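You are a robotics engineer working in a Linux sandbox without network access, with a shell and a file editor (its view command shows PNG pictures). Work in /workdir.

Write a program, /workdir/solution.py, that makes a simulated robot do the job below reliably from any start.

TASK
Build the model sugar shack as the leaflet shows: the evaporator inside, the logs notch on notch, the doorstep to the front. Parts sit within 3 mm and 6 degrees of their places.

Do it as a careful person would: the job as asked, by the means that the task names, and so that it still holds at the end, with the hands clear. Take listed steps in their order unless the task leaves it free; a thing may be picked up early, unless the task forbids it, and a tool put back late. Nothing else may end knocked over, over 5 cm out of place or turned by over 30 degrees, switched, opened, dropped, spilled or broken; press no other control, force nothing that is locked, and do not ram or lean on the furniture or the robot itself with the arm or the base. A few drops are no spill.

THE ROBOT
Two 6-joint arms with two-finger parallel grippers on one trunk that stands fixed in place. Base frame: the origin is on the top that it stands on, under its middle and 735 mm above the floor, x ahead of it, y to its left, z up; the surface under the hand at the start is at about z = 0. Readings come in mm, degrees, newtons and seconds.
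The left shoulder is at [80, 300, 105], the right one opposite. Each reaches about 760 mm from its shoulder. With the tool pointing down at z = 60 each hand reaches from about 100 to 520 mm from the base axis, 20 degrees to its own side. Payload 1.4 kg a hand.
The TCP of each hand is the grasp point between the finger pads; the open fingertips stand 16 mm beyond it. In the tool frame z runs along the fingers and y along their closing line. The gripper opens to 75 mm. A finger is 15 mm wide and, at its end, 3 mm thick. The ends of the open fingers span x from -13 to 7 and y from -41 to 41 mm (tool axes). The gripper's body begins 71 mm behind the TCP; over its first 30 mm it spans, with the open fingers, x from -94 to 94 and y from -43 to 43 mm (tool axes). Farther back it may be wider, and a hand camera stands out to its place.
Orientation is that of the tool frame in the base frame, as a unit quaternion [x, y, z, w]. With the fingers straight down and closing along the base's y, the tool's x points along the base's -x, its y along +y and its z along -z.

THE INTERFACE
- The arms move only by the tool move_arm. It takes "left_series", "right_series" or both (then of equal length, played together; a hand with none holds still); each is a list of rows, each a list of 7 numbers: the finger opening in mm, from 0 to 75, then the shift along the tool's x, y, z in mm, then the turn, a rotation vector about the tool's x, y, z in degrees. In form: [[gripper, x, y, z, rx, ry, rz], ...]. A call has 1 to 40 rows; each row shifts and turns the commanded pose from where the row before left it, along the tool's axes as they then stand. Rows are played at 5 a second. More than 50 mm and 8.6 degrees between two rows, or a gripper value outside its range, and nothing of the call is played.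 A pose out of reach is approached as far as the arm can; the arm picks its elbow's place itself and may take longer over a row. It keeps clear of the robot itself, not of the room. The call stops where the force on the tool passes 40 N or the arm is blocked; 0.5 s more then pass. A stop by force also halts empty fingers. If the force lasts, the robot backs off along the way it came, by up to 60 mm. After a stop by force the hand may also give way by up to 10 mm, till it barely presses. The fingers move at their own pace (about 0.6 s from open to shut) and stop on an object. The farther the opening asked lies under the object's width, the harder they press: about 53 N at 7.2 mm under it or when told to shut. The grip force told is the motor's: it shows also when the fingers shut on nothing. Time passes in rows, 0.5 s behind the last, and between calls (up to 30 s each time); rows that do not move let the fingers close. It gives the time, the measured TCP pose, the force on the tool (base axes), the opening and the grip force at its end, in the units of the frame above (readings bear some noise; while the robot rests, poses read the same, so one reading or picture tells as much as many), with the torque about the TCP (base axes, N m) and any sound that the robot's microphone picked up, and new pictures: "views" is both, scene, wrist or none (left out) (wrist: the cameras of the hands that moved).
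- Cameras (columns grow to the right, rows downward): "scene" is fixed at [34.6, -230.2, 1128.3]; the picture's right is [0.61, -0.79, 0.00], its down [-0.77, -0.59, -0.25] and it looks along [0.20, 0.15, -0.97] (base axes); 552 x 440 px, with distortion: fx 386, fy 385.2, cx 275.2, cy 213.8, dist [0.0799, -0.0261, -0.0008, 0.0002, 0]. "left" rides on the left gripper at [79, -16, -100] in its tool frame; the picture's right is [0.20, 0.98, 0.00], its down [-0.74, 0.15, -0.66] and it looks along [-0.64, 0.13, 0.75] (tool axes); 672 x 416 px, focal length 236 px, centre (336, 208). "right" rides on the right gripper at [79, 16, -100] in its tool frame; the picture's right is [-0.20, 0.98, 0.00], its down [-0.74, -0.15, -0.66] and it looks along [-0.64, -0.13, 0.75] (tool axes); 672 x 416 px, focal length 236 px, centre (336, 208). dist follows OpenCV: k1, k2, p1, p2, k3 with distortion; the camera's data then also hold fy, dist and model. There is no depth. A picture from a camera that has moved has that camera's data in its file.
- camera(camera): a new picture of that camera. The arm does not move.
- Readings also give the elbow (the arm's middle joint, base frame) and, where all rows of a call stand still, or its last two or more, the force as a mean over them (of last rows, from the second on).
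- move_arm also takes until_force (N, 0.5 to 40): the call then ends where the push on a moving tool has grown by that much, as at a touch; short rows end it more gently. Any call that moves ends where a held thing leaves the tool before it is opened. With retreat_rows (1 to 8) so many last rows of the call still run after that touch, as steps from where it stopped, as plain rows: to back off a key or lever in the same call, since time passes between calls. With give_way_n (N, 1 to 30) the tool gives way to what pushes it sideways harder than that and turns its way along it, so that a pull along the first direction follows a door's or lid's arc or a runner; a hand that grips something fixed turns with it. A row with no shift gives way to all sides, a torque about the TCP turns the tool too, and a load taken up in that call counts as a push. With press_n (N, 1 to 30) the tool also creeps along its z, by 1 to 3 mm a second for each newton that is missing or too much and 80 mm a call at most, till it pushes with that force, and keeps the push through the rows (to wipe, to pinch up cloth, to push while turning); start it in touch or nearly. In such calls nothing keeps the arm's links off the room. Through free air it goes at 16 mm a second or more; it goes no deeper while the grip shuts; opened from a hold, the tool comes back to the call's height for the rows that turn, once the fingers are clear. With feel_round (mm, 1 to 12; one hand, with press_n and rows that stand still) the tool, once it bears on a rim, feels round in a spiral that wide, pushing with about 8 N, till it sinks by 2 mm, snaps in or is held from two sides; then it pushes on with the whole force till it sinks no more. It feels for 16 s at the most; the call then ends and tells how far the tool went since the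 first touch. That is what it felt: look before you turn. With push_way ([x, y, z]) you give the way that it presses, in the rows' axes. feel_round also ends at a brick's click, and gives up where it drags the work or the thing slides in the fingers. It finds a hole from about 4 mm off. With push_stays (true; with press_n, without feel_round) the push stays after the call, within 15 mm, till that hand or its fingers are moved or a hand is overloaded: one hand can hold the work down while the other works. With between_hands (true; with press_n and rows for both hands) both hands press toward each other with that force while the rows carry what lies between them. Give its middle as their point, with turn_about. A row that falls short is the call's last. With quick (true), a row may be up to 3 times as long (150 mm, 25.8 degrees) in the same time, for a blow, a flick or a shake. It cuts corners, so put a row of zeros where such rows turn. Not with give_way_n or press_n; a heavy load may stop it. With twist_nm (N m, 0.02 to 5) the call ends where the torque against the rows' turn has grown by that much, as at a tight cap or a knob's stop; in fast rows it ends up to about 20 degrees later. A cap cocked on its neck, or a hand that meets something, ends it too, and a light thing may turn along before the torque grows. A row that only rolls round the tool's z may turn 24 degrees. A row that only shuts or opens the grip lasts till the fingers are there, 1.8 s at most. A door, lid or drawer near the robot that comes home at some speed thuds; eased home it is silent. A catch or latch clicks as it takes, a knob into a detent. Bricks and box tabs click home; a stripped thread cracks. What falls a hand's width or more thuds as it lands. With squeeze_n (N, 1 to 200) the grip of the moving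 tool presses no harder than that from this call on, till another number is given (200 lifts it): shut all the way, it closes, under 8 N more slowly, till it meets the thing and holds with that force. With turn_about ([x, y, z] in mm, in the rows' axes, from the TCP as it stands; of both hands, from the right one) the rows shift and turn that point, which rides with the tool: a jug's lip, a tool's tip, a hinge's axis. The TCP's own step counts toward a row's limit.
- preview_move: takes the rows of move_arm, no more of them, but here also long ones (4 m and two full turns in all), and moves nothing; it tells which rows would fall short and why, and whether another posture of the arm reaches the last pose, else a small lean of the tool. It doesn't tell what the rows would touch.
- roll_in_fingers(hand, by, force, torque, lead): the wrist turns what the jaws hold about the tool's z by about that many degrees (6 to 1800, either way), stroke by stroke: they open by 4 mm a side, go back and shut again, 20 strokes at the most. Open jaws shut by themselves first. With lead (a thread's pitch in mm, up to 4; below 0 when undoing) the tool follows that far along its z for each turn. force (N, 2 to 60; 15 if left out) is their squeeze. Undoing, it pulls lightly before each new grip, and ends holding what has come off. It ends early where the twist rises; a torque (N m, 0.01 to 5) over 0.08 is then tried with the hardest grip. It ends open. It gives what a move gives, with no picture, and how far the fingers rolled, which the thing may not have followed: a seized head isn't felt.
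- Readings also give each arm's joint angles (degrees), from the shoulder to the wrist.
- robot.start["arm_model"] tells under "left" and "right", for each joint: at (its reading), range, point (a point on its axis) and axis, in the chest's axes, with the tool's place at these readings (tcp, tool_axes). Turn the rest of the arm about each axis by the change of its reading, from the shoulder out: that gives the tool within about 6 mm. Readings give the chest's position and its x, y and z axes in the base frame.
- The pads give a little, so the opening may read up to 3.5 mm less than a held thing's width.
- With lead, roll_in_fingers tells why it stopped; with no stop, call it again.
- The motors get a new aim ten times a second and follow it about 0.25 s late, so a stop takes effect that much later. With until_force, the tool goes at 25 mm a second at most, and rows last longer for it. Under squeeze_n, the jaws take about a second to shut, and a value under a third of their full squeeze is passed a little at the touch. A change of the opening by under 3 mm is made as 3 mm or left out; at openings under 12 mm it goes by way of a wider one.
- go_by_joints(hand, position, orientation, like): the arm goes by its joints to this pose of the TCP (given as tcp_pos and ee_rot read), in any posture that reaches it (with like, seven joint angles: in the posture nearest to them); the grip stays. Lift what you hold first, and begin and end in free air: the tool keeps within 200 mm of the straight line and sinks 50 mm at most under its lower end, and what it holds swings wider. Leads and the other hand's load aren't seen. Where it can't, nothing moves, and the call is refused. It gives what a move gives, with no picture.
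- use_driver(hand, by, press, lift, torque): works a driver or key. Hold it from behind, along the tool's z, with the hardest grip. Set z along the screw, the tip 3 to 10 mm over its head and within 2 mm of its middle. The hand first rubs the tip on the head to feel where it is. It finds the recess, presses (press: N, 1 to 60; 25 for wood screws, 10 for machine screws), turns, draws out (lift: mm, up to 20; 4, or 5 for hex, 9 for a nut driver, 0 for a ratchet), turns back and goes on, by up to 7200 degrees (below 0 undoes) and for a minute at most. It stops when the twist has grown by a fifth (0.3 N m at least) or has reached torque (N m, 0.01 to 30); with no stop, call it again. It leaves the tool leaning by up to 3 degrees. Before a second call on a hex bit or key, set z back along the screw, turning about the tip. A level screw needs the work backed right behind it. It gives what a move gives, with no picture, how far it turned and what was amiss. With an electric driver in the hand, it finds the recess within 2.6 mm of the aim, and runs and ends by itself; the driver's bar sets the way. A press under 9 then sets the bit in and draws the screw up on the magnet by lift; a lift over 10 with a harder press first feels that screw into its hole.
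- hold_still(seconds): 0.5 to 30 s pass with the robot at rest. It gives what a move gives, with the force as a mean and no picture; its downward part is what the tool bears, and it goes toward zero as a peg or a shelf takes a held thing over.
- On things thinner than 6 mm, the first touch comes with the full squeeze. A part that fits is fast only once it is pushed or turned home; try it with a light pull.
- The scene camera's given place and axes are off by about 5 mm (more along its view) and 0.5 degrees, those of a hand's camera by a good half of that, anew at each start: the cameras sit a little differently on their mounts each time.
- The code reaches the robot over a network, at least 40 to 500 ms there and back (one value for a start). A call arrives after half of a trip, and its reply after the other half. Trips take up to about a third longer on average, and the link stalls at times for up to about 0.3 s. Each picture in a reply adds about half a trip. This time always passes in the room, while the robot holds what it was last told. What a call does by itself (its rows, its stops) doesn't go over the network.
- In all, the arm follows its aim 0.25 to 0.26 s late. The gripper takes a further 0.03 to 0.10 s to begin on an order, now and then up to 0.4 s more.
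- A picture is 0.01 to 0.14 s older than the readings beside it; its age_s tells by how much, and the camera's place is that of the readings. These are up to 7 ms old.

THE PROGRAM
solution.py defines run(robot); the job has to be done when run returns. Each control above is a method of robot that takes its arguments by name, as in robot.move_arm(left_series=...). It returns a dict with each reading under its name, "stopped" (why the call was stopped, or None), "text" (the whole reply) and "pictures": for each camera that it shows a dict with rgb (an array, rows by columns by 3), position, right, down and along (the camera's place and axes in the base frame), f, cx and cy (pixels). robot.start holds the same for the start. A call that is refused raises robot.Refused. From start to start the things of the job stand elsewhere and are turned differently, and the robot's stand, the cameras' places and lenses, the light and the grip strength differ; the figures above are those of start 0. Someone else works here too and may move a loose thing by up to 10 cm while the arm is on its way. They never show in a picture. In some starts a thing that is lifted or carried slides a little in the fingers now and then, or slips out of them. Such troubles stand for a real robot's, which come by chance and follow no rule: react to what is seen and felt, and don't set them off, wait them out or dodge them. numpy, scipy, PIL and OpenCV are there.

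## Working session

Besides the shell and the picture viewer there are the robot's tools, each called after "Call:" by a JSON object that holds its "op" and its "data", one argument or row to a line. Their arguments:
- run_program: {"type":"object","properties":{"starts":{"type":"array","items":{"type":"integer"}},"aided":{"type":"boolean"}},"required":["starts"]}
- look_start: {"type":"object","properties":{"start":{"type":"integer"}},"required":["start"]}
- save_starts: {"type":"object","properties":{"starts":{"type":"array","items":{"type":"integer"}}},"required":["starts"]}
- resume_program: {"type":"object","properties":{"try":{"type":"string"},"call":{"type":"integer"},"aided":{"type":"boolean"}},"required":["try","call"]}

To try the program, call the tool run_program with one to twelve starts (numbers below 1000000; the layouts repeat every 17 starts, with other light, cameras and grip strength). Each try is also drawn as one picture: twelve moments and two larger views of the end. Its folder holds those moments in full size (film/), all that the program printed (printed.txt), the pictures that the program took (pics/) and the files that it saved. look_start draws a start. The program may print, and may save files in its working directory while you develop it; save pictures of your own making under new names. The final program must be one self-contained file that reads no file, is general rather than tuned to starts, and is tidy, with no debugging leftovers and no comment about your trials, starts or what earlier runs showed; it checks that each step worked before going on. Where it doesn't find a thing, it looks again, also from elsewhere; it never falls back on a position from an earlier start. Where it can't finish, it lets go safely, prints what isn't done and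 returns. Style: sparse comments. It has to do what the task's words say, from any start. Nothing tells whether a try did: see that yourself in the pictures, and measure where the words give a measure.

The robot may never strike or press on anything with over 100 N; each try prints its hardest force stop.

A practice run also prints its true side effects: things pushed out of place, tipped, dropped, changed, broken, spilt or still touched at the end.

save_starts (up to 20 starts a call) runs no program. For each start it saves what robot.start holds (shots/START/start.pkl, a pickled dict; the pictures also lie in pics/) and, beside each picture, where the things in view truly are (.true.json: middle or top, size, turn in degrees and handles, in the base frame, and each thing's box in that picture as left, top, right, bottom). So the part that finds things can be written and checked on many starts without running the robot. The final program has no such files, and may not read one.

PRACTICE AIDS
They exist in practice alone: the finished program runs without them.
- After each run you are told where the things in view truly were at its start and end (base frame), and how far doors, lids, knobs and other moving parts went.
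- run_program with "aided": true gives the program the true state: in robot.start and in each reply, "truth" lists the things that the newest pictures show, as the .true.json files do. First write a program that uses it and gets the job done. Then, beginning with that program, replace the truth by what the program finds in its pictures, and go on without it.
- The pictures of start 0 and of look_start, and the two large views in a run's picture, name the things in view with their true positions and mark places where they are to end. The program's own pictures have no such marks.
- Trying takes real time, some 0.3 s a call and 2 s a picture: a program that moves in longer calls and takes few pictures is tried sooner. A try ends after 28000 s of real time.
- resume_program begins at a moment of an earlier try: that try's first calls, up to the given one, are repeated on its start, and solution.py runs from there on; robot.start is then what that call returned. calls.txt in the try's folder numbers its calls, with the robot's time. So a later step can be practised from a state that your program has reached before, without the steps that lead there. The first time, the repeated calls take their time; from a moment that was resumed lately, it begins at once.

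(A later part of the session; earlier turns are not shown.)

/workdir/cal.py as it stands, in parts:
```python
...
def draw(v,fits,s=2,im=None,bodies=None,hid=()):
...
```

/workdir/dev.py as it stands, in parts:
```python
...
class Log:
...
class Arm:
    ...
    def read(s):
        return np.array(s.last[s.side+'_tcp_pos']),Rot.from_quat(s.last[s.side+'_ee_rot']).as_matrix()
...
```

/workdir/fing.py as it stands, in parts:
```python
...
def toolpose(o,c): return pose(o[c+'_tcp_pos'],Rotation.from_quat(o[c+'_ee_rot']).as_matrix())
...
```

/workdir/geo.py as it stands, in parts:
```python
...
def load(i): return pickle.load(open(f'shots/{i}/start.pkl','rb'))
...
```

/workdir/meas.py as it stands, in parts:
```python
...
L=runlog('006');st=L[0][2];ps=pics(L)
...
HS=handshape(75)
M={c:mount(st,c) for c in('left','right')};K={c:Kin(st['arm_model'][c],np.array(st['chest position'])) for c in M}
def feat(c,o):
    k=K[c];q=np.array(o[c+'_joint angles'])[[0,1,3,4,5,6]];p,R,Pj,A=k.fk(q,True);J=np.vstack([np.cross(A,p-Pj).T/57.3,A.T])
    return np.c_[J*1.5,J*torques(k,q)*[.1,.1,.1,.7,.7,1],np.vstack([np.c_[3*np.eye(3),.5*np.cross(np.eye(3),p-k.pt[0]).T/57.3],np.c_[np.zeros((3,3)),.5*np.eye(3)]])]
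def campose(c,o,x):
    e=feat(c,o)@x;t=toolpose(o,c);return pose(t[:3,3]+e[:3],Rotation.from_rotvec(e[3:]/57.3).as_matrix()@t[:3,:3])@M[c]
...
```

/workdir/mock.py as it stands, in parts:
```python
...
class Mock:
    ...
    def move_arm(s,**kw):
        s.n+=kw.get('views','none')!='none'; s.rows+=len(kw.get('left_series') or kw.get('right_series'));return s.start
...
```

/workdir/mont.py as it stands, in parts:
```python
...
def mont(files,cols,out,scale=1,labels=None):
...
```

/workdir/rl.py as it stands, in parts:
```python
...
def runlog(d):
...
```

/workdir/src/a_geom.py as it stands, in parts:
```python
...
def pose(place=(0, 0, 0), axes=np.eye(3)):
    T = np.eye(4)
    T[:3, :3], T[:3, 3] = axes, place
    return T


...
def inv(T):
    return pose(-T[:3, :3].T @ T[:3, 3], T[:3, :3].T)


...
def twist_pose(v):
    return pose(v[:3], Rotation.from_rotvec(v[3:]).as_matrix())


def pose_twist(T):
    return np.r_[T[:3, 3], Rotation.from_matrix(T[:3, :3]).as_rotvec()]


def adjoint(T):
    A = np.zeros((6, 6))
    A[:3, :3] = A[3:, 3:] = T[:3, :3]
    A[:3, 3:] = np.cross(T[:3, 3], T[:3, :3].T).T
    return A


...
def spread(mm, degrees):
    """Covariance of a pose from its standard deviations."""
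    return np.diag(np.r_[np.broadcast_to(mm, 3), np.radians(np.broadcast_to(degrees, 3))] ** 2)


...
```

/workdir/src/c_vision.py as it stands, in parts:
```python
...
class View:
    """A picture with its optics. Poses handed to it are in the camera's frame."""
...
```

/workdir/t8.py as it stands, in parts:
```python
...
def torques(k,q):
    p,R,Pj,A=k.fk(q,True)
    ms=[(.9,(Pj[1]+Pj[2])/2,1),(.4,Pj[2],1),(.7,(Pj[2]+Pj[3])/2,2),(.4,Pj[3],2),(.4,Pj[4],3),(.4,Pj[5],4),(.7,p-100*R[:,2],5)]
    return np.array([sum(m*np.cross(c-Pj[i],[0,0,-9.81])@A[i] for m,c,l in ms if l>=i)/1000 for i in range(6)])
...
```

View /workdir/view/f.png

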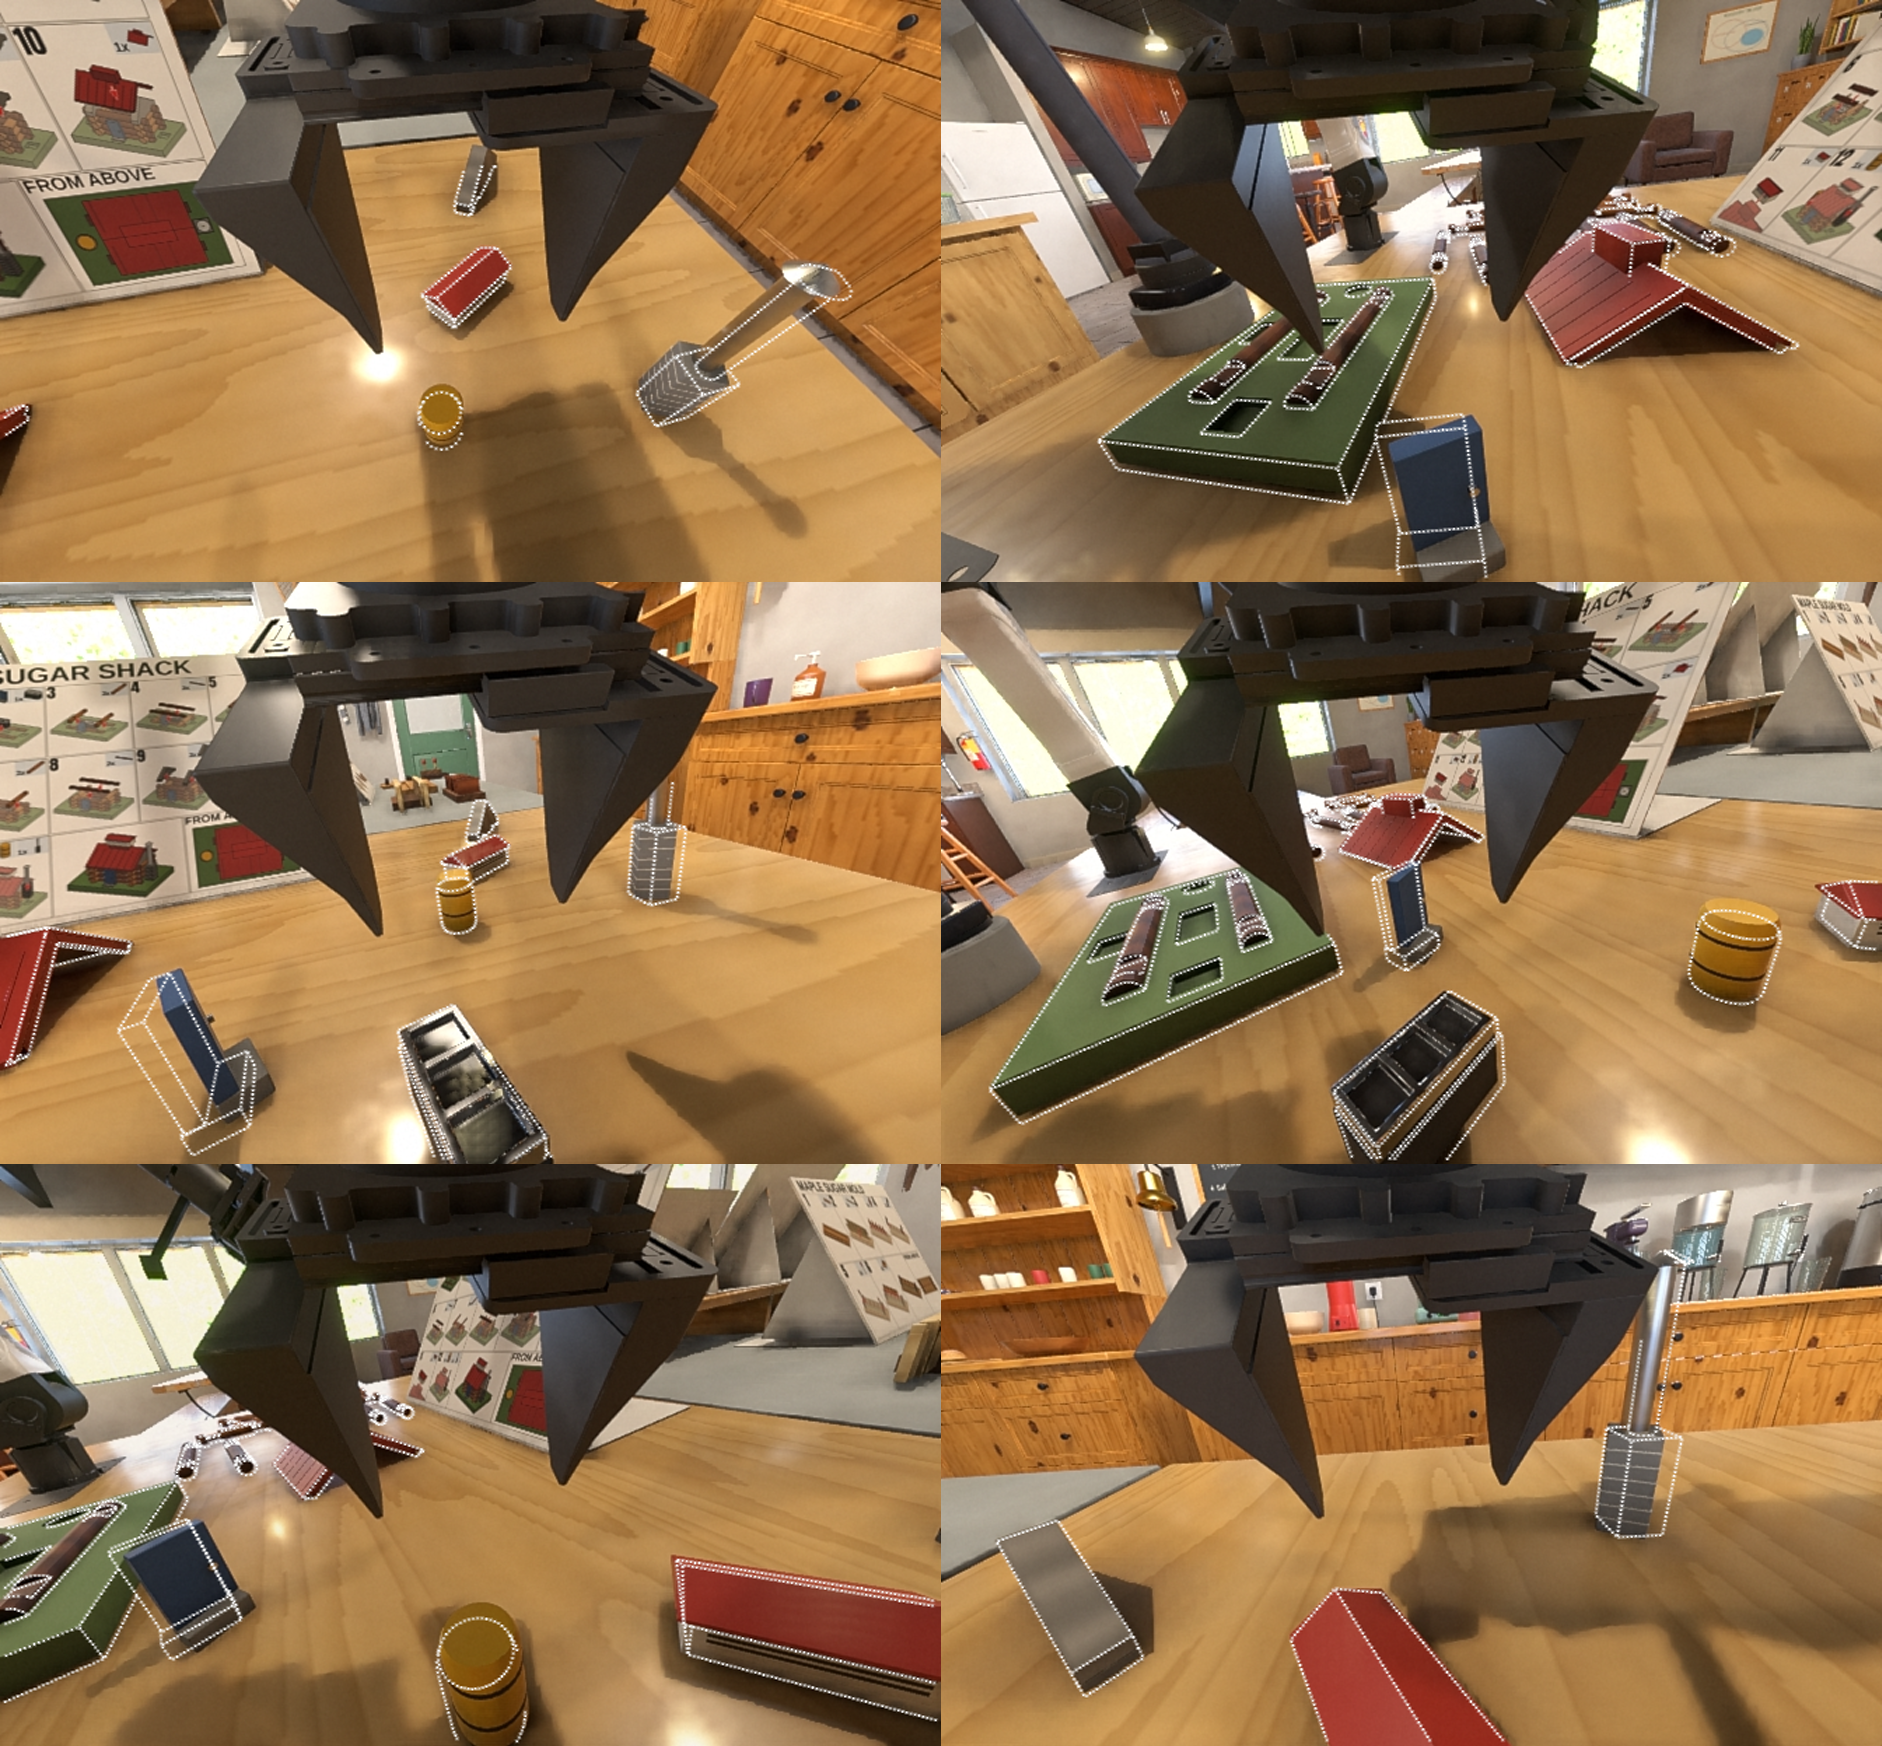

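```bash
cd /workdir && cat > meas2.py <<'E'
from meas import *
x=pickle.load(open('x006.pkl','rb'))
P.update(x18=296,y18=-161,a18=32,x19=392,y19=-278,b_h=37,x20=373,y20=-428,a20=28,d_h=54)
items=[]
for i in use:
    o,c,p=ps[i];F=inv(campose(c,o,x[c]));A=adjoint(inv(F))
    items.append(dict(v=View(p),F=F,F0=F,prior=A@spread(1.5,.4)@A.T,hid=[(HS,inv(M[c]))],i=i))
P0=dict(P)
P=ba(scene,P,sig,items,sched=(4,4,4,3,3,2,2,1.5,1,.8,.8),P0=P0,spacing=3)
pickle.dump((P,[(I['i'],I['F']) for I in items]),open('meas006.pkl','wb'))
D={I['i']:I for I in items}
mont([draw(D[i]['v'],[D[i]['fit']],2)[::-1,::-1][250:].copy() for i in (5,8,11,21,22,41,42,45)],2,'view/f.png',.75)
E
time python meas2.py
```

```text
4 [0.72 1.35] 6.57
4 [0.75 1.28] 9.94
4 [0.77 1.24] 9.47
3 [0.82 0.94] 5.84
3 [0.83 0.92] 2.48
2 [0.88 0.65] 2.55
2 [0.88 0.65] 0.37
1.5 [0.91 0.51] 0.7
1 [0.93 0.41] 0.25
0.8 [0.93 0.36] 0.18
0.8 [0.93 0.36] 0.1
g_n=4.51(0.24), g_e=10.52(0.15), g_h=48.65(0.14), g_a=24.08(0.48), g_b=54.25(0.64), r_bx=28.85(0.09), r_by=10.84(0.08), r_z=50.27(0.07), r_h=65.80(0.09), r_k=0.69(0.00), r_w=64.09(0.07), r_t=0.01(0.05), r_x=68.88(0.07), r_lw=59.45(0.21), r_lt=8.99(0.08), c_x=33.26(0.13), c_y=16.05(0.08), c_z=19.52(0.08), c_w=17.98(0.05), c_h=29.75(0.09), c_l=37.23(0.09), e_x=27.81(0.06), e_y=11.35(0.06), e_z=26.13(0.06), e_px=26.97(0.05), e_py=11.38(0.04), e_h=33.57(0.07), d_x=14.57(0.08), d_y=8.79(0.09), d_z=11.23(0.08), d_px=14.76(0.04), d_a=1.28(0.10), d_b=8.89(0.10), d_h=55.88(0.08), b_r0=11.59(0.06), b_r=12.90(0.03), b_c=2.71(0.27), b_h=40.06(0.09), k_x=11.64(0.05), k_z=57.93(0.15), k_r=6.43(0.06), k_p=131.99(0.23), k_c=10.14(0.22), k_h=139.26(0.39), l_nc=54.24(0.06), s_nc=34.18(0.05), l_nw=9.83(0.04), l_f=4.40(0.03), l_nh=7.62(0.05), x0=164.89(0.11), y0=-37.30(0.13), a0=-87.68(0.03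), x1=260.73(0.11), y1=343.34(0.13), a1=4.48(0.13), x2=467.95(0.16), y2=361.22(0.15), a2=-5.62(0.16), x3=211.48(0.12), y3=227.84(0.16), a3=-81.47(0.08), x4=277.06(0.10), y4=173.77(0.12), a4=-78.40(0.05), x5=312.80(0.12), y5=384.62(0.13), a5=3.04(0.13), x6=455.15(0.17), y6=414.31(0.17), a6=-10.09(0.19), x7=357.28(0.10), y7=249.27(0.14), a7=-79.84(0.06), x8=412.25(0.10), y8=247.97(0.14), a8=-90.00(0.07), x9=274.27(0.14), y9=445.72(0.13), a9=-23.17(0.11), x10=461.59(0.18), y10=466.42(0.16), a10=1.20(0.15), x11=469.55(0.12), y11=243.89(0.16), a11=-88.44(0.10), x12=516.17(0.15), y12=236.84(0.16), a12=-91.39(0.13), x13=654.48(0.22), y13=-373.47(0.18), a13=-121.78(0.11), x14=131.34(0.17), y14=-308.07(0.24), a14=177.11(0.12), x15=395.32(0.10), y15=39.42(0.11), a15=-78.96(0.04), x16=243.69(0.14), y16=-250.55(0.13), a16=14.11(0.08), x17=497.79(0.17), y17=-321.71(0.15), a17=124.97(0.08), x18=295.41(0.13), y18=-161.51(0.14), a18=32.78(0.17), x19=393.55(0.15), y19=-278.87(0.13), x20=374.44(0.19), y20=-429.62(0.26), a20=63.06(0.38)
real	0m18.190s
user	0m27.433s
sys	0m0.701s
```

View /workdir/view/f.png

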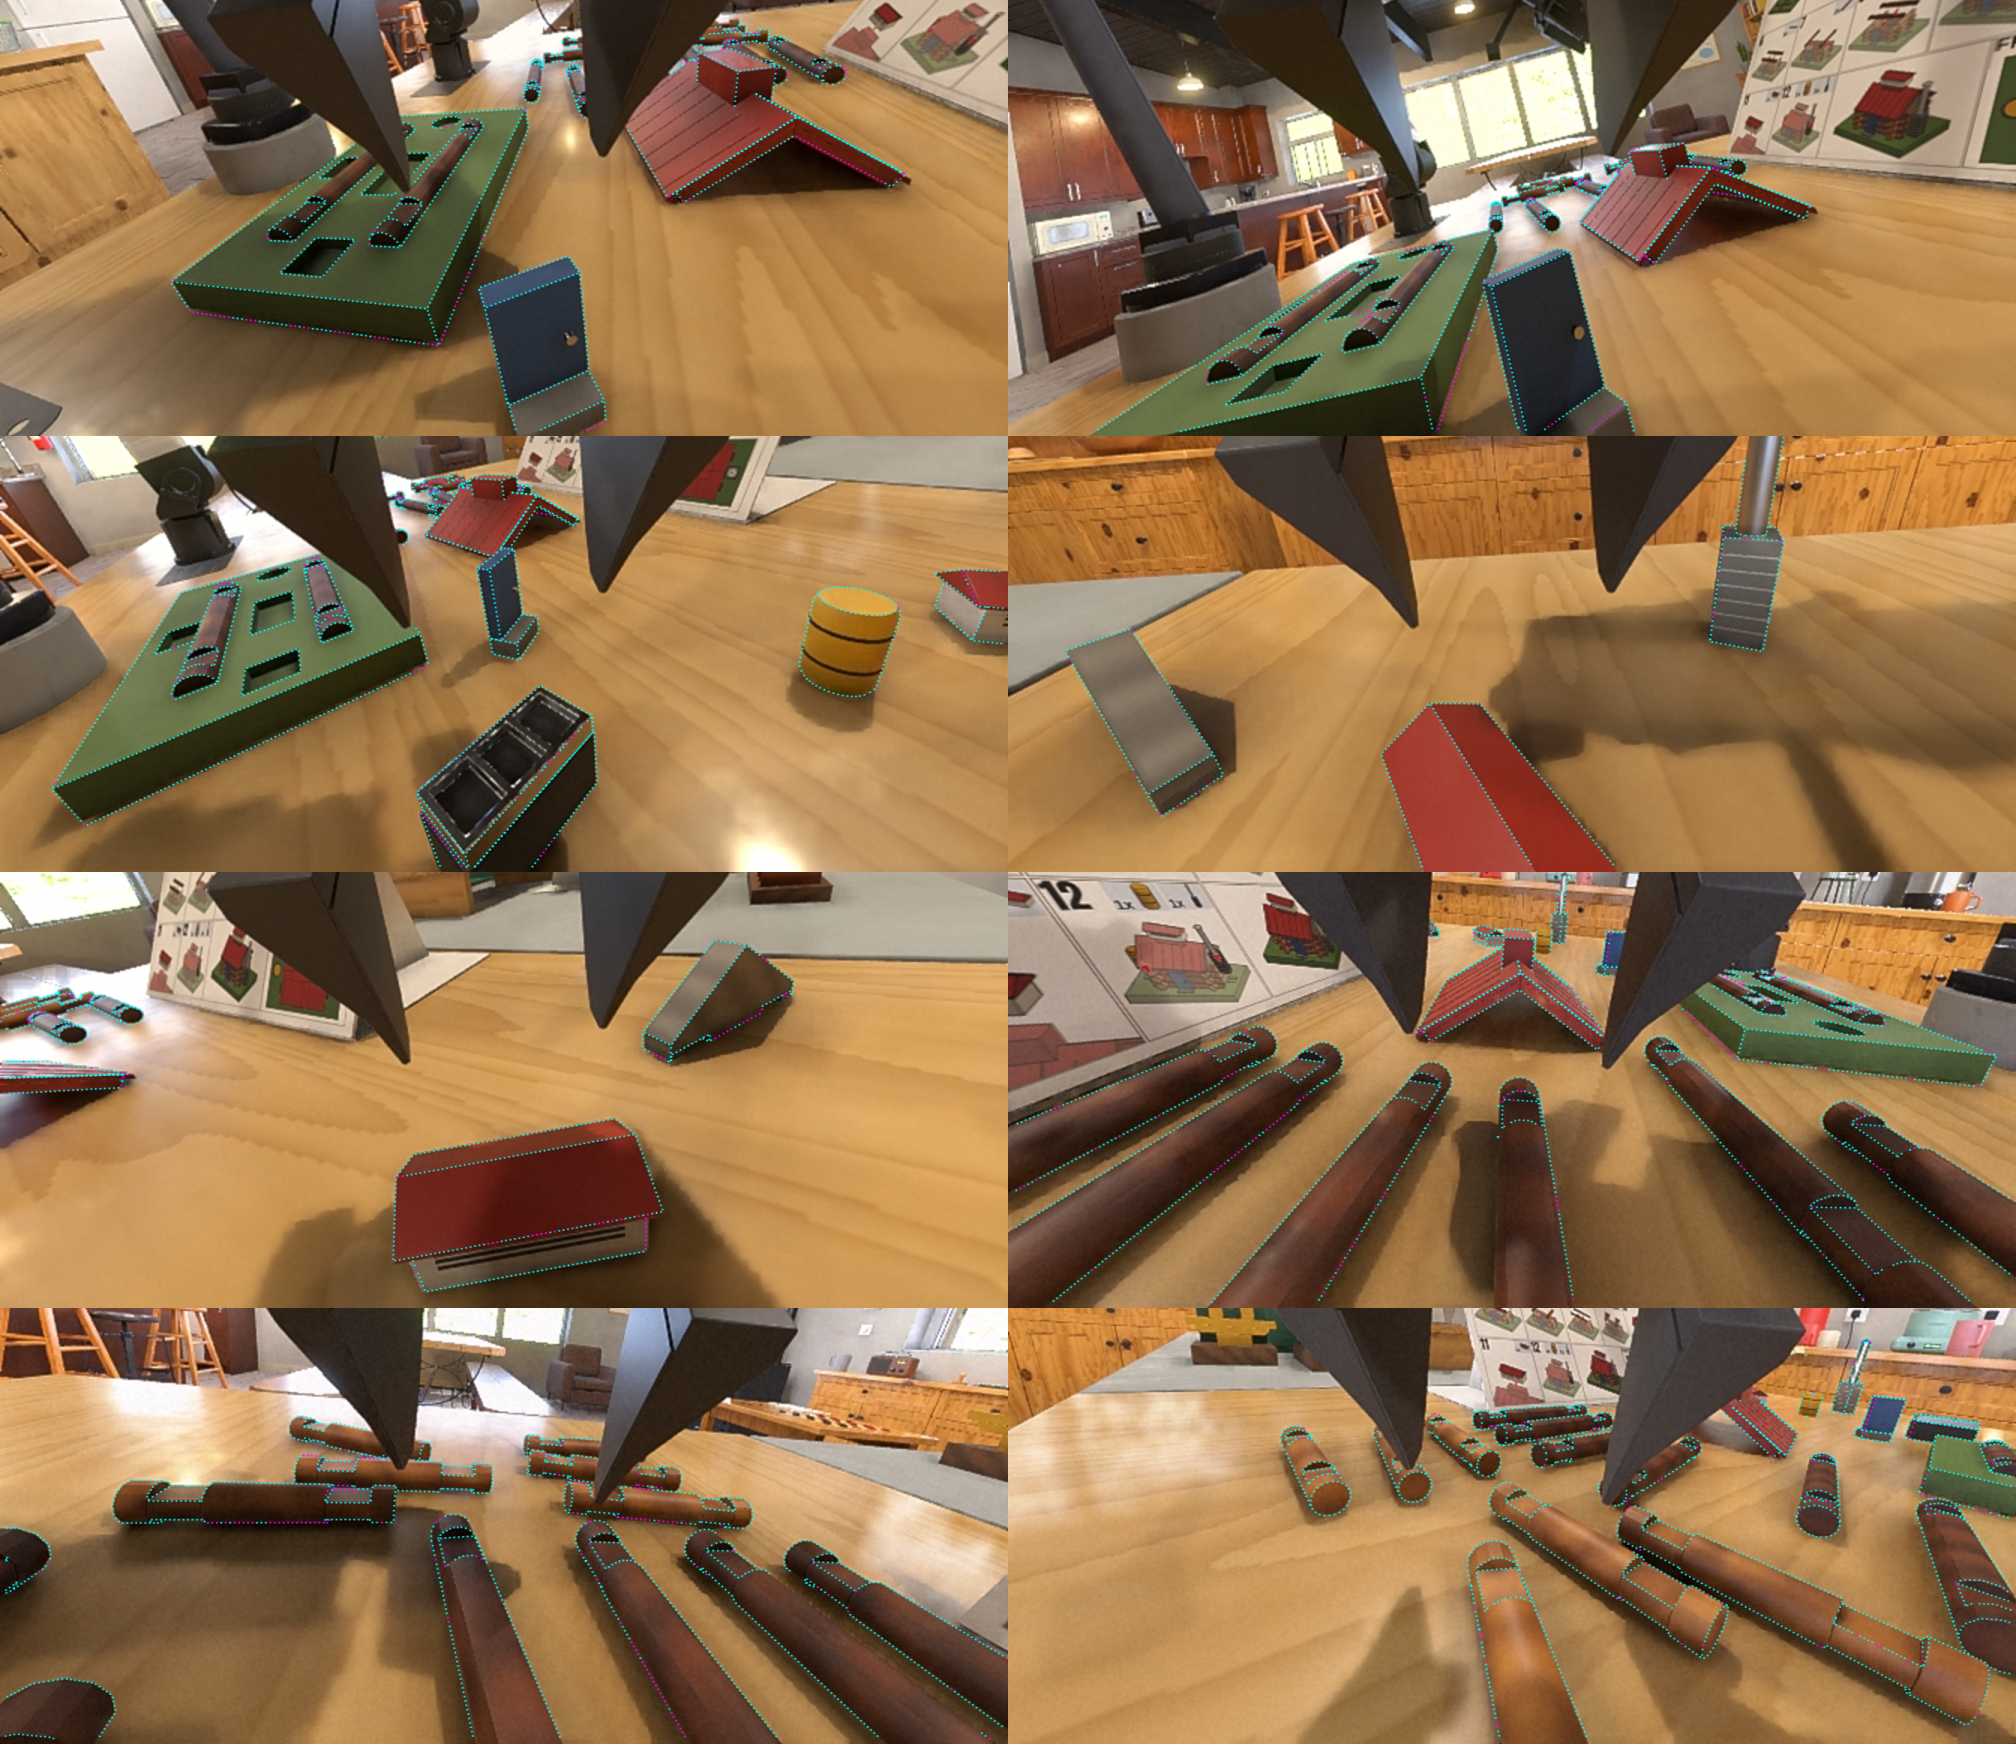

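```bash
cd /workdir && cat > t9.py <<'E'
from meas import *
Pm,Fs=pickle.load(open('meas006.pkl','rb'));Fs=dict(Fs)
o=L[20][2];print({k:v for k,v in o.items() if k not in('pictures','truth','text')});print(o['text'][:1500]);print({k:v for k,v in ps[5][2].items() if k!='rgb'})
cmd={c:toolpose(st,c) for c in M};H={}
for n,kw,o in L[1:]:
    for c in M:
        for r in kw.get(c+'_series',[]): cmd[c]=cmd[c]@twist_pose(np.r_[r[1:4],np.radians(r[4:])])
        H[id(o),c]=cmd[c]
for c in M:
    rows=[];k=K[c]
    for i,F in Fs.items():
        o,cc,p=ps[i]
        if cc!=c or i in(19,46,48) or i<3: continue
        true=inv(F)@inv(M[c]);t=toolpose(o,c);C=H[id(o),c]
        q=np.array(o[c+'_joint angles'])[[0,1,3,4,5,6]];qr=k.ik(t[:3,3],t[:3,:3],q)[0];qc=k.ik(C[:3,3],C[:3,:3],q)[0]
        p,R,Pj,A=k.fk(q,True);J=np.vstack([np.cross(A,p-Pj).T/57.3,A.T])
        e=np.r_[true[:3,3]-t[:3,3],Rotation.from_matrix(true[:3,:3]@t[:3,:3].T).as_rotvec()*57.3]
        rows.append((feat(c,o),e,J,qc-qr,torques(k,q),np.array(o[c+'_force']),t))
        print(c[0],i,'lag',(qc-qr).round(1),'tq',torques(k,q).round(1),'dq',np.linalg.solve(J,e).round(1))
    W=np.array([1,1,1,3,3,3.])
    def mnt(t): return np.vstack([np.c_[t[:3,:3],np.zeros((3,3))],np.c_[np.zeros((3,3)),t[:3,:3]*.3]])
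    for name,f in (('plain',lambda r:r[0]),('mount',lambda r:np.c_[r[0],mnt(r[6])]),('lag',lambda r:np.c_[r[0],r[2]*r[3]*.3]),('sign',lambda r:np.c_[r[0],r[2]*np.tanh(r[4]/.1)*.3]),('both',lambda r:np.c_[r[0],r[2]*r[3]*.3,r[2]*np.tanh(r[4]/.1)*.3,mnt(r[6])])):
        Am=np.vstack([f(r)*W[:,None] for r in rows]);b=np.concatenate([r[1]*W for r in rows])
        x=np.linalg.solve(Am.T@Am+.3*np.eye(Am.shape[1]),Am.T@b);print(name,((b-Am@x).reshape(-1,6)/W).std(0),x[18:]*.3)
E
python t9.py
```

```text
{'stopped': None, 'time_s': 38.7, 'left_tcp_pos': [399.9, 299.7, 233.4], 'left_ee_rot': [-0.003, 0.926, -0.002, 0.377], 'left_force': [3.3, -0.2, 1.2], 'left_wrist_torque': [0.01, 0.08, 0.03], 'left_opening': 75.0, 'left_grasp_force': 0.1, 'left_joint angles': [0.0, -12.7, 0.0, 99.5, 48.8, 90.0, 0.4], 'left_elbow': [21.9, 300.0, 363.0], 'right_tcp_pos': [309.6, -162.0, 164.9], 'right_ee_rot': [-0.229, 0.854, 0.121, 0.451], 'right_force': [-1.3, 0.6, -4.0], 'right_wrist_torque': [0.06, -0.12, -0.07], 'right_opening': 75.0, 'right_grasp_force': 0.0, 'right_joint angles': [28.2, -37.3, 0.0, 136.1, 25.4, 88.4, -1.0], 'right_elbow': [-62.9, -366.1, 315.0], "right joints allow a turn about the tool's z of": [120.0, -120.0], 'chest position': [-0.1, 0.1, 104.9], 'chest axes': [[1.0, 0.0, 0.0], [0.0, 1.0, 0.0], [0.0, 0.0, 1.0]]}
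time_s: 38.7
left_tcp_pos: [399.9, 299.7, 233.4]
left_ee_rot: [-0.003, 0.926, -0.002, 0.377]
left_force: [3.3, -0.2, 1.2]
left_wrist_torque: [0.01, 0.08, 0.03]
left_opening: 75.0
left_grasp_force: 0.1
left_joint angles: [0.0, -12.7, 0.0, 99.5, 48.8, 90.0, 0.4]
left_elbow: [21.9, 300.0, 363.0]
right_tcp_pos: [309.6, -162.0, 164.9]
right_ee_rot: [-0.229, 0.854, 0.121, 0.451]
right_force: [-1.3, 0.6, -4.0]
right_wrist_torque: [0.06, -0.12, -0.07]
right_opening: 75.0
right_grasp_force: 0.0
right_joint angles: [28.2, -37.3, 0.0, 136.1, 25.4, 88.4, -1.0]
right_elbow: [-62.9, -366.1, 315.0]
right joints allow a turn about the tool's z of: [120.0, -120.0]
chest position: [-0.1, 0.1, 104.9]
chest axes: [[1.0, 0.0, 0.0], [0.0, 1.0, 0.0], [0.0, 0.0, 1.0]]
{'position': array([ 323. , -221.2,  137.5]), 'right': array([-0.94, -0.33,  0.09]), 'down': array([-0.03,  0.35,  0.94]), 'along': array([-0.34,  0.88, -0.34]), 'f': 236.1, 'cx': 336.0, 'cy': 208.0, 'age_s': 0.095, 'sum': 84413706, 'file': '/workdir/runs/006_start5/pics/015_right.png'}
l 41 lag [ 0.   0.5  0.4 -0.  -0.5 -0.4] tq [0.  7.2 5.6 0.3 0.1 0. ] dq [ 0.6 -0.8  0.5 -0.5  1.5 -0.7]
l 42 lag [-0.2  0.2  0.9 -0.3  0.6  0.7] tq [ 0.   6.3  5.5  0.2 -0.1 -0. ] dq [ 0.8 -0.7  0.3 -0.   0.9 -0.8]
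l 43 lag [ 0.2  0.4  0.2 -0.1 -0.5  0.2] tq [0.  7.5 5.2 0.  0.3 0. ] dq [ 0.4 -1.1  0.6 -1.   1.2 -0.7]
l 44 lag [ 0.1  0.9 -0.1  0.6  0.2  0.8] tq [ 0.   5.6  5.5  0.4 -0.3 -0. ] dq [ 1.  -0.3 -0.1  0.8  1.2 -0.1]
l 45 lag [ 0.1  0.   1.  -0.7 -0.   0.6] tq [0.  5.8 5.6 0.3 0.1 0. ] dq [ 0.1 -0.8  0.7 -0.2  0.6 -1.4]
l 47 lag [ 0.3 -0.1  0.7 -0.5  0.   1. ] tq [0.  5.1 5.6 0.4 0.3 0. ] dq [-0.3 -0.5  0.6  0.2  0.4 -1.7]
l 49 lag [-0.1 -0.3  0.4 -0.4 -0.4 -0.3] tq [ 0.   9.9  6.   0.5  0.  -0. ] dq [ 0.7 -0.  -0.1 -0.2  1.9 -0.8]
l 50 lag [ 0.2 -0.2 -0.3  0.4  0.3  0.7] tq [ 0.   9.6  5.9  0.3 -0.1  0. ] dq [ 0.9  0.2 -0.2  0.1  1.7 -0.7]
l 51 lag [-0.2  0.1  0.2 -0.1 -0.3  0. ] tq [ 0.  10.3  5.7  0.2  0.3  0. ] dq [ 0.8 -0.5  0.3 -0.7  1.7 -0.8]
l 52 lag [-0.1  1.  -0.4  0.4  0.3  0.3] tq [ 0.   9.1  5.7  0.2 -0.3 -0. ] dq [ 0.8  0.4 -0.4  0.7  1.7 -0.3]
l 53 lag [-0.1  1.   0.2 -0.5 -0.1 -0.2] tq [ 0.   7.6  6.1  0.6 -0.   0. ] dq [ 1.   0.6 -0.3 -0.   2.5 -0.8]
l 54 lag [-0.3  0.7  0.2 -0.4  0.1  0.2] tq [ 0.   7.3  6.1  0.6  0.  -0. ] dq [ 1.   0.6 -0.2 -0.1  2.3 -0.9]
l 55 lag [-0.2  0.7  0.2 -0.4 -0.5  0.1] tq [0.  7.6 5.8 0.4 0.2 0. ] dq [ 1.1  0.  -0.  -0.6  2.5 -0.6]
l 56 lag [-0.   0.8  0.1 -0.3  0.3  0.6] tq [0.  4.1 6.4 1.2 0.  0. ] dq [ 1.4  0.2  0.   0.   2.6 -1.4]
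plain [0.57 0.75 0.36 0.15 0.08 0.16] []
mount [0.56 0.65 0.28 0.07 0.08 0.15] [ 0.19  0.01 -0.07  0.05  0.3   0.05]
lag [0.5  0.56 0.36 0.09 0.09 0.12] [-0.36 -0.05 -0.01 -0.1  -0.48 -0.11]
sign [0.55 0.65 0.33 0.09 0.05 0.16] [ 0.    0.02 -0.01  0.24  0.43 -0.  ]
both [0.47 0.54 0.29 0.05 0.05 0.11] [-0.36 -0.07 -0.04 -0.04 -0.2  -0.13  0.    0.02 -0.01  0.23  0.08  0.01  0.13  0.   -0.07  0.06  0.22  0.05]
r 3 lag [0.  0.7 0.2 0.  0.3 0.4] tq [ 0.   4.9  5.8  0.3 -0.  -0. ] dq [-1.3  0.8 -0.7  1.   0.8  2.1]
r 4 lag [-0.2  0.2  1.  -0.9 -0.3 -0.2] tq [0.  5.2 6.2 0.7 0.  0. ] dq [-0.6  1.3 -1.1  2.1  1.   2.7]
r 5 lag [ 0.1  0.4  0.5 -0.4 -0.3 -0.4] tq [0.  6.1 5.7 0.2 0.  0. ] dq [-0.8  1.3 -1.3  2.6  1.8  2.5]
r 6 lag [-0.1  0.8  0.3 -0.2  0.8  0.8] tq [ 0.   3.8  5.8  0.4 -0.3 -0. ] dq [-1.7 -0.4  0.6 -1.3  0.7  0.2]
r 7 lag [-0.6  0.4  0.6 -0.7 -0.4 -0.4] tq [ 0.   1.4  6.8  1.3  0.  -0. ] dq [-1.4  1.8 -0.4  0.9 -0.1  2.7]
r 8 lag [ 0.2  0.5  0.4 -0.7 -0.2 -0. ] tq [0.  5.9 5.4 0.  0.3 0. ] dq [-0.4  1.6 -1.8  2.6  1.8  2.7]
r 9 lag [-0.5  0.4  0.4 -0.4  0.2  0. ] tq [ 0.   2.1  5.9  0.4 -0.  -0. ] dq [-1.1  1.4 -0.5  0.1  0.5  2. ]
r 10 lag [ 0.   0.3  0.7 -0.5  0.  -0.1] tq [ 0.   2.1  6.2  0.7 -0.  -0. ] dq [-0.6  1.8 -0.7  0.8  0.7  2.9]
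r 11 lag [-0.2  0.5  0.8 -0.7 -0.5 -0.7] tq [0.  3.  6.  0.5 0.  0. ] dq [-0.7  1.8 -1.1  1.8  1.5  2.7]
r 12 lag [ 0.1  0.1  0.6 -0.3  0.7 -0. ] tq [ 0.   1.5  5.6  0.1 -0.3 -0. ] dq [-2.7 -0.8  0.6 -2.4  1.2 -1.6]
r 13 lag [-0.4 -0.5  1.1 -1.1 -0.5 -0.5] tq [ 0.   0.2  6.2  0.7 -0.3  0. ] dq [-2.9 -0.3  0.9 -2.6 -0.1 -1.2]
r 14 lag [-0.   0.3  0.8 -0.4 -0.4 -0.4] tq [0.  2.7 5.5 0.1 0.3 0. ] dq [ 0.4  1.7 -1.1  0.8  1.5  4. ]
r 15 lag [-0.4  0.4  0.7 -0.4  0.4  0.2] tq [ 0.   7.1  5.8  0.3 -0.  -0. ] dq [-0.2  1.5 -1.8  1.9  0.6  3. ]
r 16 lag [ 0.1  0.2  1.  -0.6 -0.5 -0.5] tq [0.  8.1 5.9 0.4 0.  0. ] dq [-0.1  1.8 -2.3  2.7  1.6  3.5]
r 17 lag [-0.2  0.1  0.9 -0.5  0.  -0.2] tq [ 0.   4.2  6.3  1.2 -0.1 -0. ] dq [-0.7  1.5 -0.9  1.2  0.2  3. ]
r 18 lag [-0.3  0.4  0.5 -0.2 -0.4 -0.4] tq [0.  5.4 6.2 1.  0.2 0. ] dq [ 0.5  1.9 -1.7  2.1  1.5  3.9]
r 20 lag [-0.3  0.7  0.1  0.4 -0.5 -0.8] tq [0.  6.2 5.5 0.1 0.4 0. ] dq [ 1.7  0.4 -0.  -1.4  1.3  7.3]
r 21 lag [ 0.2 -1.1  1.1 -0.9  0.5  0.5] tq [ 0.  10.5  5.9  0.3 -0.   0. ] dq [ 0.1  2.1 -2.9  2.9  1.   3.7]
r 22 lag [-0.2 -1.   0.9 -0.8 -0.3 -0.7] tq [ 0.  11.2  6.1  0.5  0.  -0. ] dq [ 0.4  2.2 -3.3  3.6  1.6  3.8]
r 23 lag [ 0.2  0.9  0.2 -0.   0.6  0.5] tq [ 0.   9.7  5.8  0.4 -0.3 -0. ] dq [-0.2  1.4 -1.9  1.8  0.8  2.8]
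r 24 lag [-0.2  0.5  0.7 -0.6  0.  -0.4] tq [ 0.   7.3  6.3  1.3  0.  -0. ] dq [ 0.4  1.3 -1.5  2.6  1.3  4. ]
r 25 lag [ 0.1  0.7  0.7 -0.6  0.5  0.3] tq [ 0.  12.3  6.7  1.3 -0.2 -0. ] dq [ 0.3  1.6 -2.5  3.6  1.3  3.9]
r 26 lag [-0.3  0.7  1.  -0.7 -0.3 -0.7] tq [ 0.  13.   6.7  1.3  0.2  0. ] dq [ 0.5  2.  -3.   3.2  1.2  4.2]
plain [0.51 0.7  0.34 0.23 0.12 0.12] []
mount [0.47 0.65 0.3  0.12 0.1  0.12] [ 0.11  0.01 -0.17  0.03  0.35  0.15]
lag [0.47 0.52 0.27 0.19 0.1  0.09] [-0.4  -0.09 -0.01  0.03 -0.34 -0.11]
sign [0.52 0.7  0.33 0.21 0.11 0.13] [ 0.   -0.01  0.03  0.27  0.22  0.01]
both [0.42 0.49 0.22 0.11 0.08 0.08] [-0.34 -0.07 -0.04 -0.01 -0.08 -0.19  0.   -0.02  0.01  0.12 -0.06  0.04  0.03 -0.   -0.27  0.04  0.34  0.15]
```

```bash
cd /workdir && cat > chain0.py <<'E'
exec(open('/workdir/src/a_geom.py').read())
def spin(axis, degrees):
    a = np.radians(degrees)
    R = np.zeros(np.shape(a) + (3, 3))
    i, j = (axis + 1) % 3, (axis + 2) % 3
    R[..., axis, axis] = 1
    R[..., i, i] = R[..., j, j] = np.cos(a)
    R[..., j, i] = np.sin(a)
    R[..., i, j] = -np.sin(a)
    return R
class Chain:
    def __init__(self, model, chest):
        self.used = [i for i, (low, high) in enumerate(model['range']) if low < high]
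        at, self.limits, point, axis = (np.array(model[k], float)[self.used] for k in ('at', 'range', 'point', 'axis'))
        point += chest
        wrist = point[5] + axis[5] * (axis[5] @ (point[4] - point[5]))
        self.foot = point[0] * (1, 1, 0)
        self.tool = np.linalg.norm(np.add(model['tcp'], chest) - wrist)
        flat = (np.vstack([point[1:4], wrist]) - self.foot) @ spin(2, -at[0]) @ (1j, 0, 1)
        self.shoulder = flat[0]
        self.links = np.diff(flat) * np.exp(-1j * np.radians(np.cumsum(at[1:4])))
    def forward(self, q):
        q=np.asarray(q,float)
        swing = spin(2, -q[..., 0])
        pitch = np.cumsum(q[..., 1:4], -1)
        flat = self.shoulder + np.cumsum(self.links * np.exp(1j * np.radians(pitch)), -1)
        T = np.zeros(q.shape[:-1] + (4, 4))
        T[..., :3, :3] = swing @ spin(1, pitch[..., 2]) @ spin(0, 90 - q[..., 4]) @ spin(2, -q[..., 5])
        T[..., :3, 3] = self.foot + swing[..., 0] * flat[..., 2:].imag + Z * flat[..., 2:].real + self.tool * T[..., :3, 2]
        T[..., 3, 3] = 1
        return T
    def inverse(self, T):
        wrist = T[..., :3, 3] - self.tool * T[..., :3, 2] - self.foot
        swing = -np.arctan2(wrist[..., 1], wrist[..., 0])
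        R = spin(2, np.degrees(swing)) @ T[..., :3, :3]
        pitch = np.arctan2(R[..., 0, 2], R[..., 2, 2]) % (2 * np.pi)
        upper, fore, hand = self.links
        span = wrist[..., 2] + 1j * np.hypot(wrist[..., 0], wrist[..., 1]) - self.shoulder - hand * np.exp(1j * pitch)
        bend = (abs(span) ** 2 - abs(upper) ** 2 - abs(fore) ** 2) / (2 * abs(upper * fore))
        elbow = np.arccos(np.clip(bend, -1, 1)) - np.angle(fore / upper)
        shoulder = np.angle(span / (upper + fore * np.exp(1j * elbow)))
        return np.degrees(np.stack([swing, shoulder, elbow, pitch - shoulder - elbow,
            np.arccos(np.clip(-R[..., 1, 2], -1, 1)), np.arctan2(-R[..., 1, 0], R[..., 1, 1])], -1))
def toolpose(o,c): return pose(o[c+'_tcp_pos'],Rotation.from_quat(o[c+'_ee_rot']).as_matrix())
if __name__=='__main__':
    from rl import *
    L=runlog('006');st=L[0][2]
    for c in('left','right'):
        k=Chain(st['arm_model'][c],np.array(st['chest position']));print(k.foot,k.tool,k.shoulder,abs(k.links),np.degrees(np.angle(k.links)))
        E=np.array([k.inverse(toolpose(o,c))-np.array(o[c+'_joint angles'])[k.used] for n,kw,o in L if c+'_tcp_pos' in o]);print(E.mean(0).round(2),E.std(0).round(2))
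        q=np.array([20,10,80,60,70,40.]);print(k.inverse(k.forward(q))-q)
E
python chain0.py
cat > solution.py <<'E'
import sys
sys.path.insert(0,'/workdir')
from dev import Log
from chain0 import *
def run(robot):
    robot=Log(robot);st=robot.start;S=('left','right')
    K={c:Chain(st['arm_model'][c],np.array(st['chest position'])) for c in S};cmd={c:toolpose(st,c) for c in S}
    rng=np.random.default_rng(int(abs(st['left_tcp_pos'][2])*10))
    def go(qs):
        kw={}
        for c in S:
            rows=[]
            for q in qs[c]:
                T=K[c].forward(q);v=pose_twist(inv(cmd[c])@T);cmd[c]=T;rows.append([75.,*map(float,v[:3]),*map(float,np.degrees(v[3:]))])
            kw[c+'_series']=rows
        return robot.move_arm(**kw,views='none')
    Q={c:K[c].inverse(cmd[c]) for c in S}
    def line(goal,n,extra=()):
        qs={c:[Q[c]+(goal[c]-Q[c])*i/n for i in range(1,n+1)]+[goal[c]+e for e in extra] for c in S};Q.update(goal);return go(qs)
    line({c:Q[c]-[0,16,0,0,0,0] for c in S},5)
    mid={'left':np.array([-10,5,72,75,80,30.]),'right':np.array([25,-22,112,65,100,-50.])}
    line(mid,14)
    for i in range(36):
        tri=lambda t:(abs((t+.75)%1-.5)*4-1)
        line({c:mid[c]+2*tri(i/26+np.array([0,0,.5,.25,0,.5])) for c in S},1)
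    for i in range(45):
        line({c:mid[c]+(Q[c]-mid[c])*.7+rng.normal(0,.8,6) for c in S},1 if i%3 else 4)
        if i%5==0: line(dict(Q),3)
    for i in range(24):
        amp=np.array([.7,1.3,1.3,1.2,.8,1.])
        ex=[[amp*a for a in (1,-.8,.6,-.45,.3,-.15,0)],[amp*a for a in (1,1,-.7,-.7,.45,.45,-.2,-.2,0)],[amp*a for a in (1.5,-1.2,.9,-.6,.3,0)]][i%3]
        line({c:mid[c]+rng.normal(0,1.5,6) for c in S},2,ex)
E
```

```text
[ 59.9 300.1   0. ] 172.01623938734542 (104.9+20.000983768383108j) [264.00956266 252.22153353  74.01999889] [ 5.17842412e-03 -1.37782776e+01  1.52666951e-02]
[-0.06 -6.39 10.31 -2.38 -0.06 -0.06] [3.46 4.68 3.54 1.81 0.4  4.8 ]
[ 0.00000000e+00  3.55271368e-15 -1.42108547e-14  7.10542736e-15
  0.00000000e+00  7.10542736e-15]
[  59.9 -299.9    0. ] 171.94445369149696 (104.9+19.997493154183758j) [264.07263733 252.19765029  73.97876132] [-5.78107305e-03 -1.37396637e+01  3.59389194e-02]
[28.52 -4.57  9.64 -2.37  4.09 -1.35] [82.47  5.23  3.71  3.7  58.89 92.87]
[-3.55271368e-15  1.95399252e-14 -2.84217094e-14  2.13162821e-14
  0.00000000e+00 -7.10542736e-15]
```

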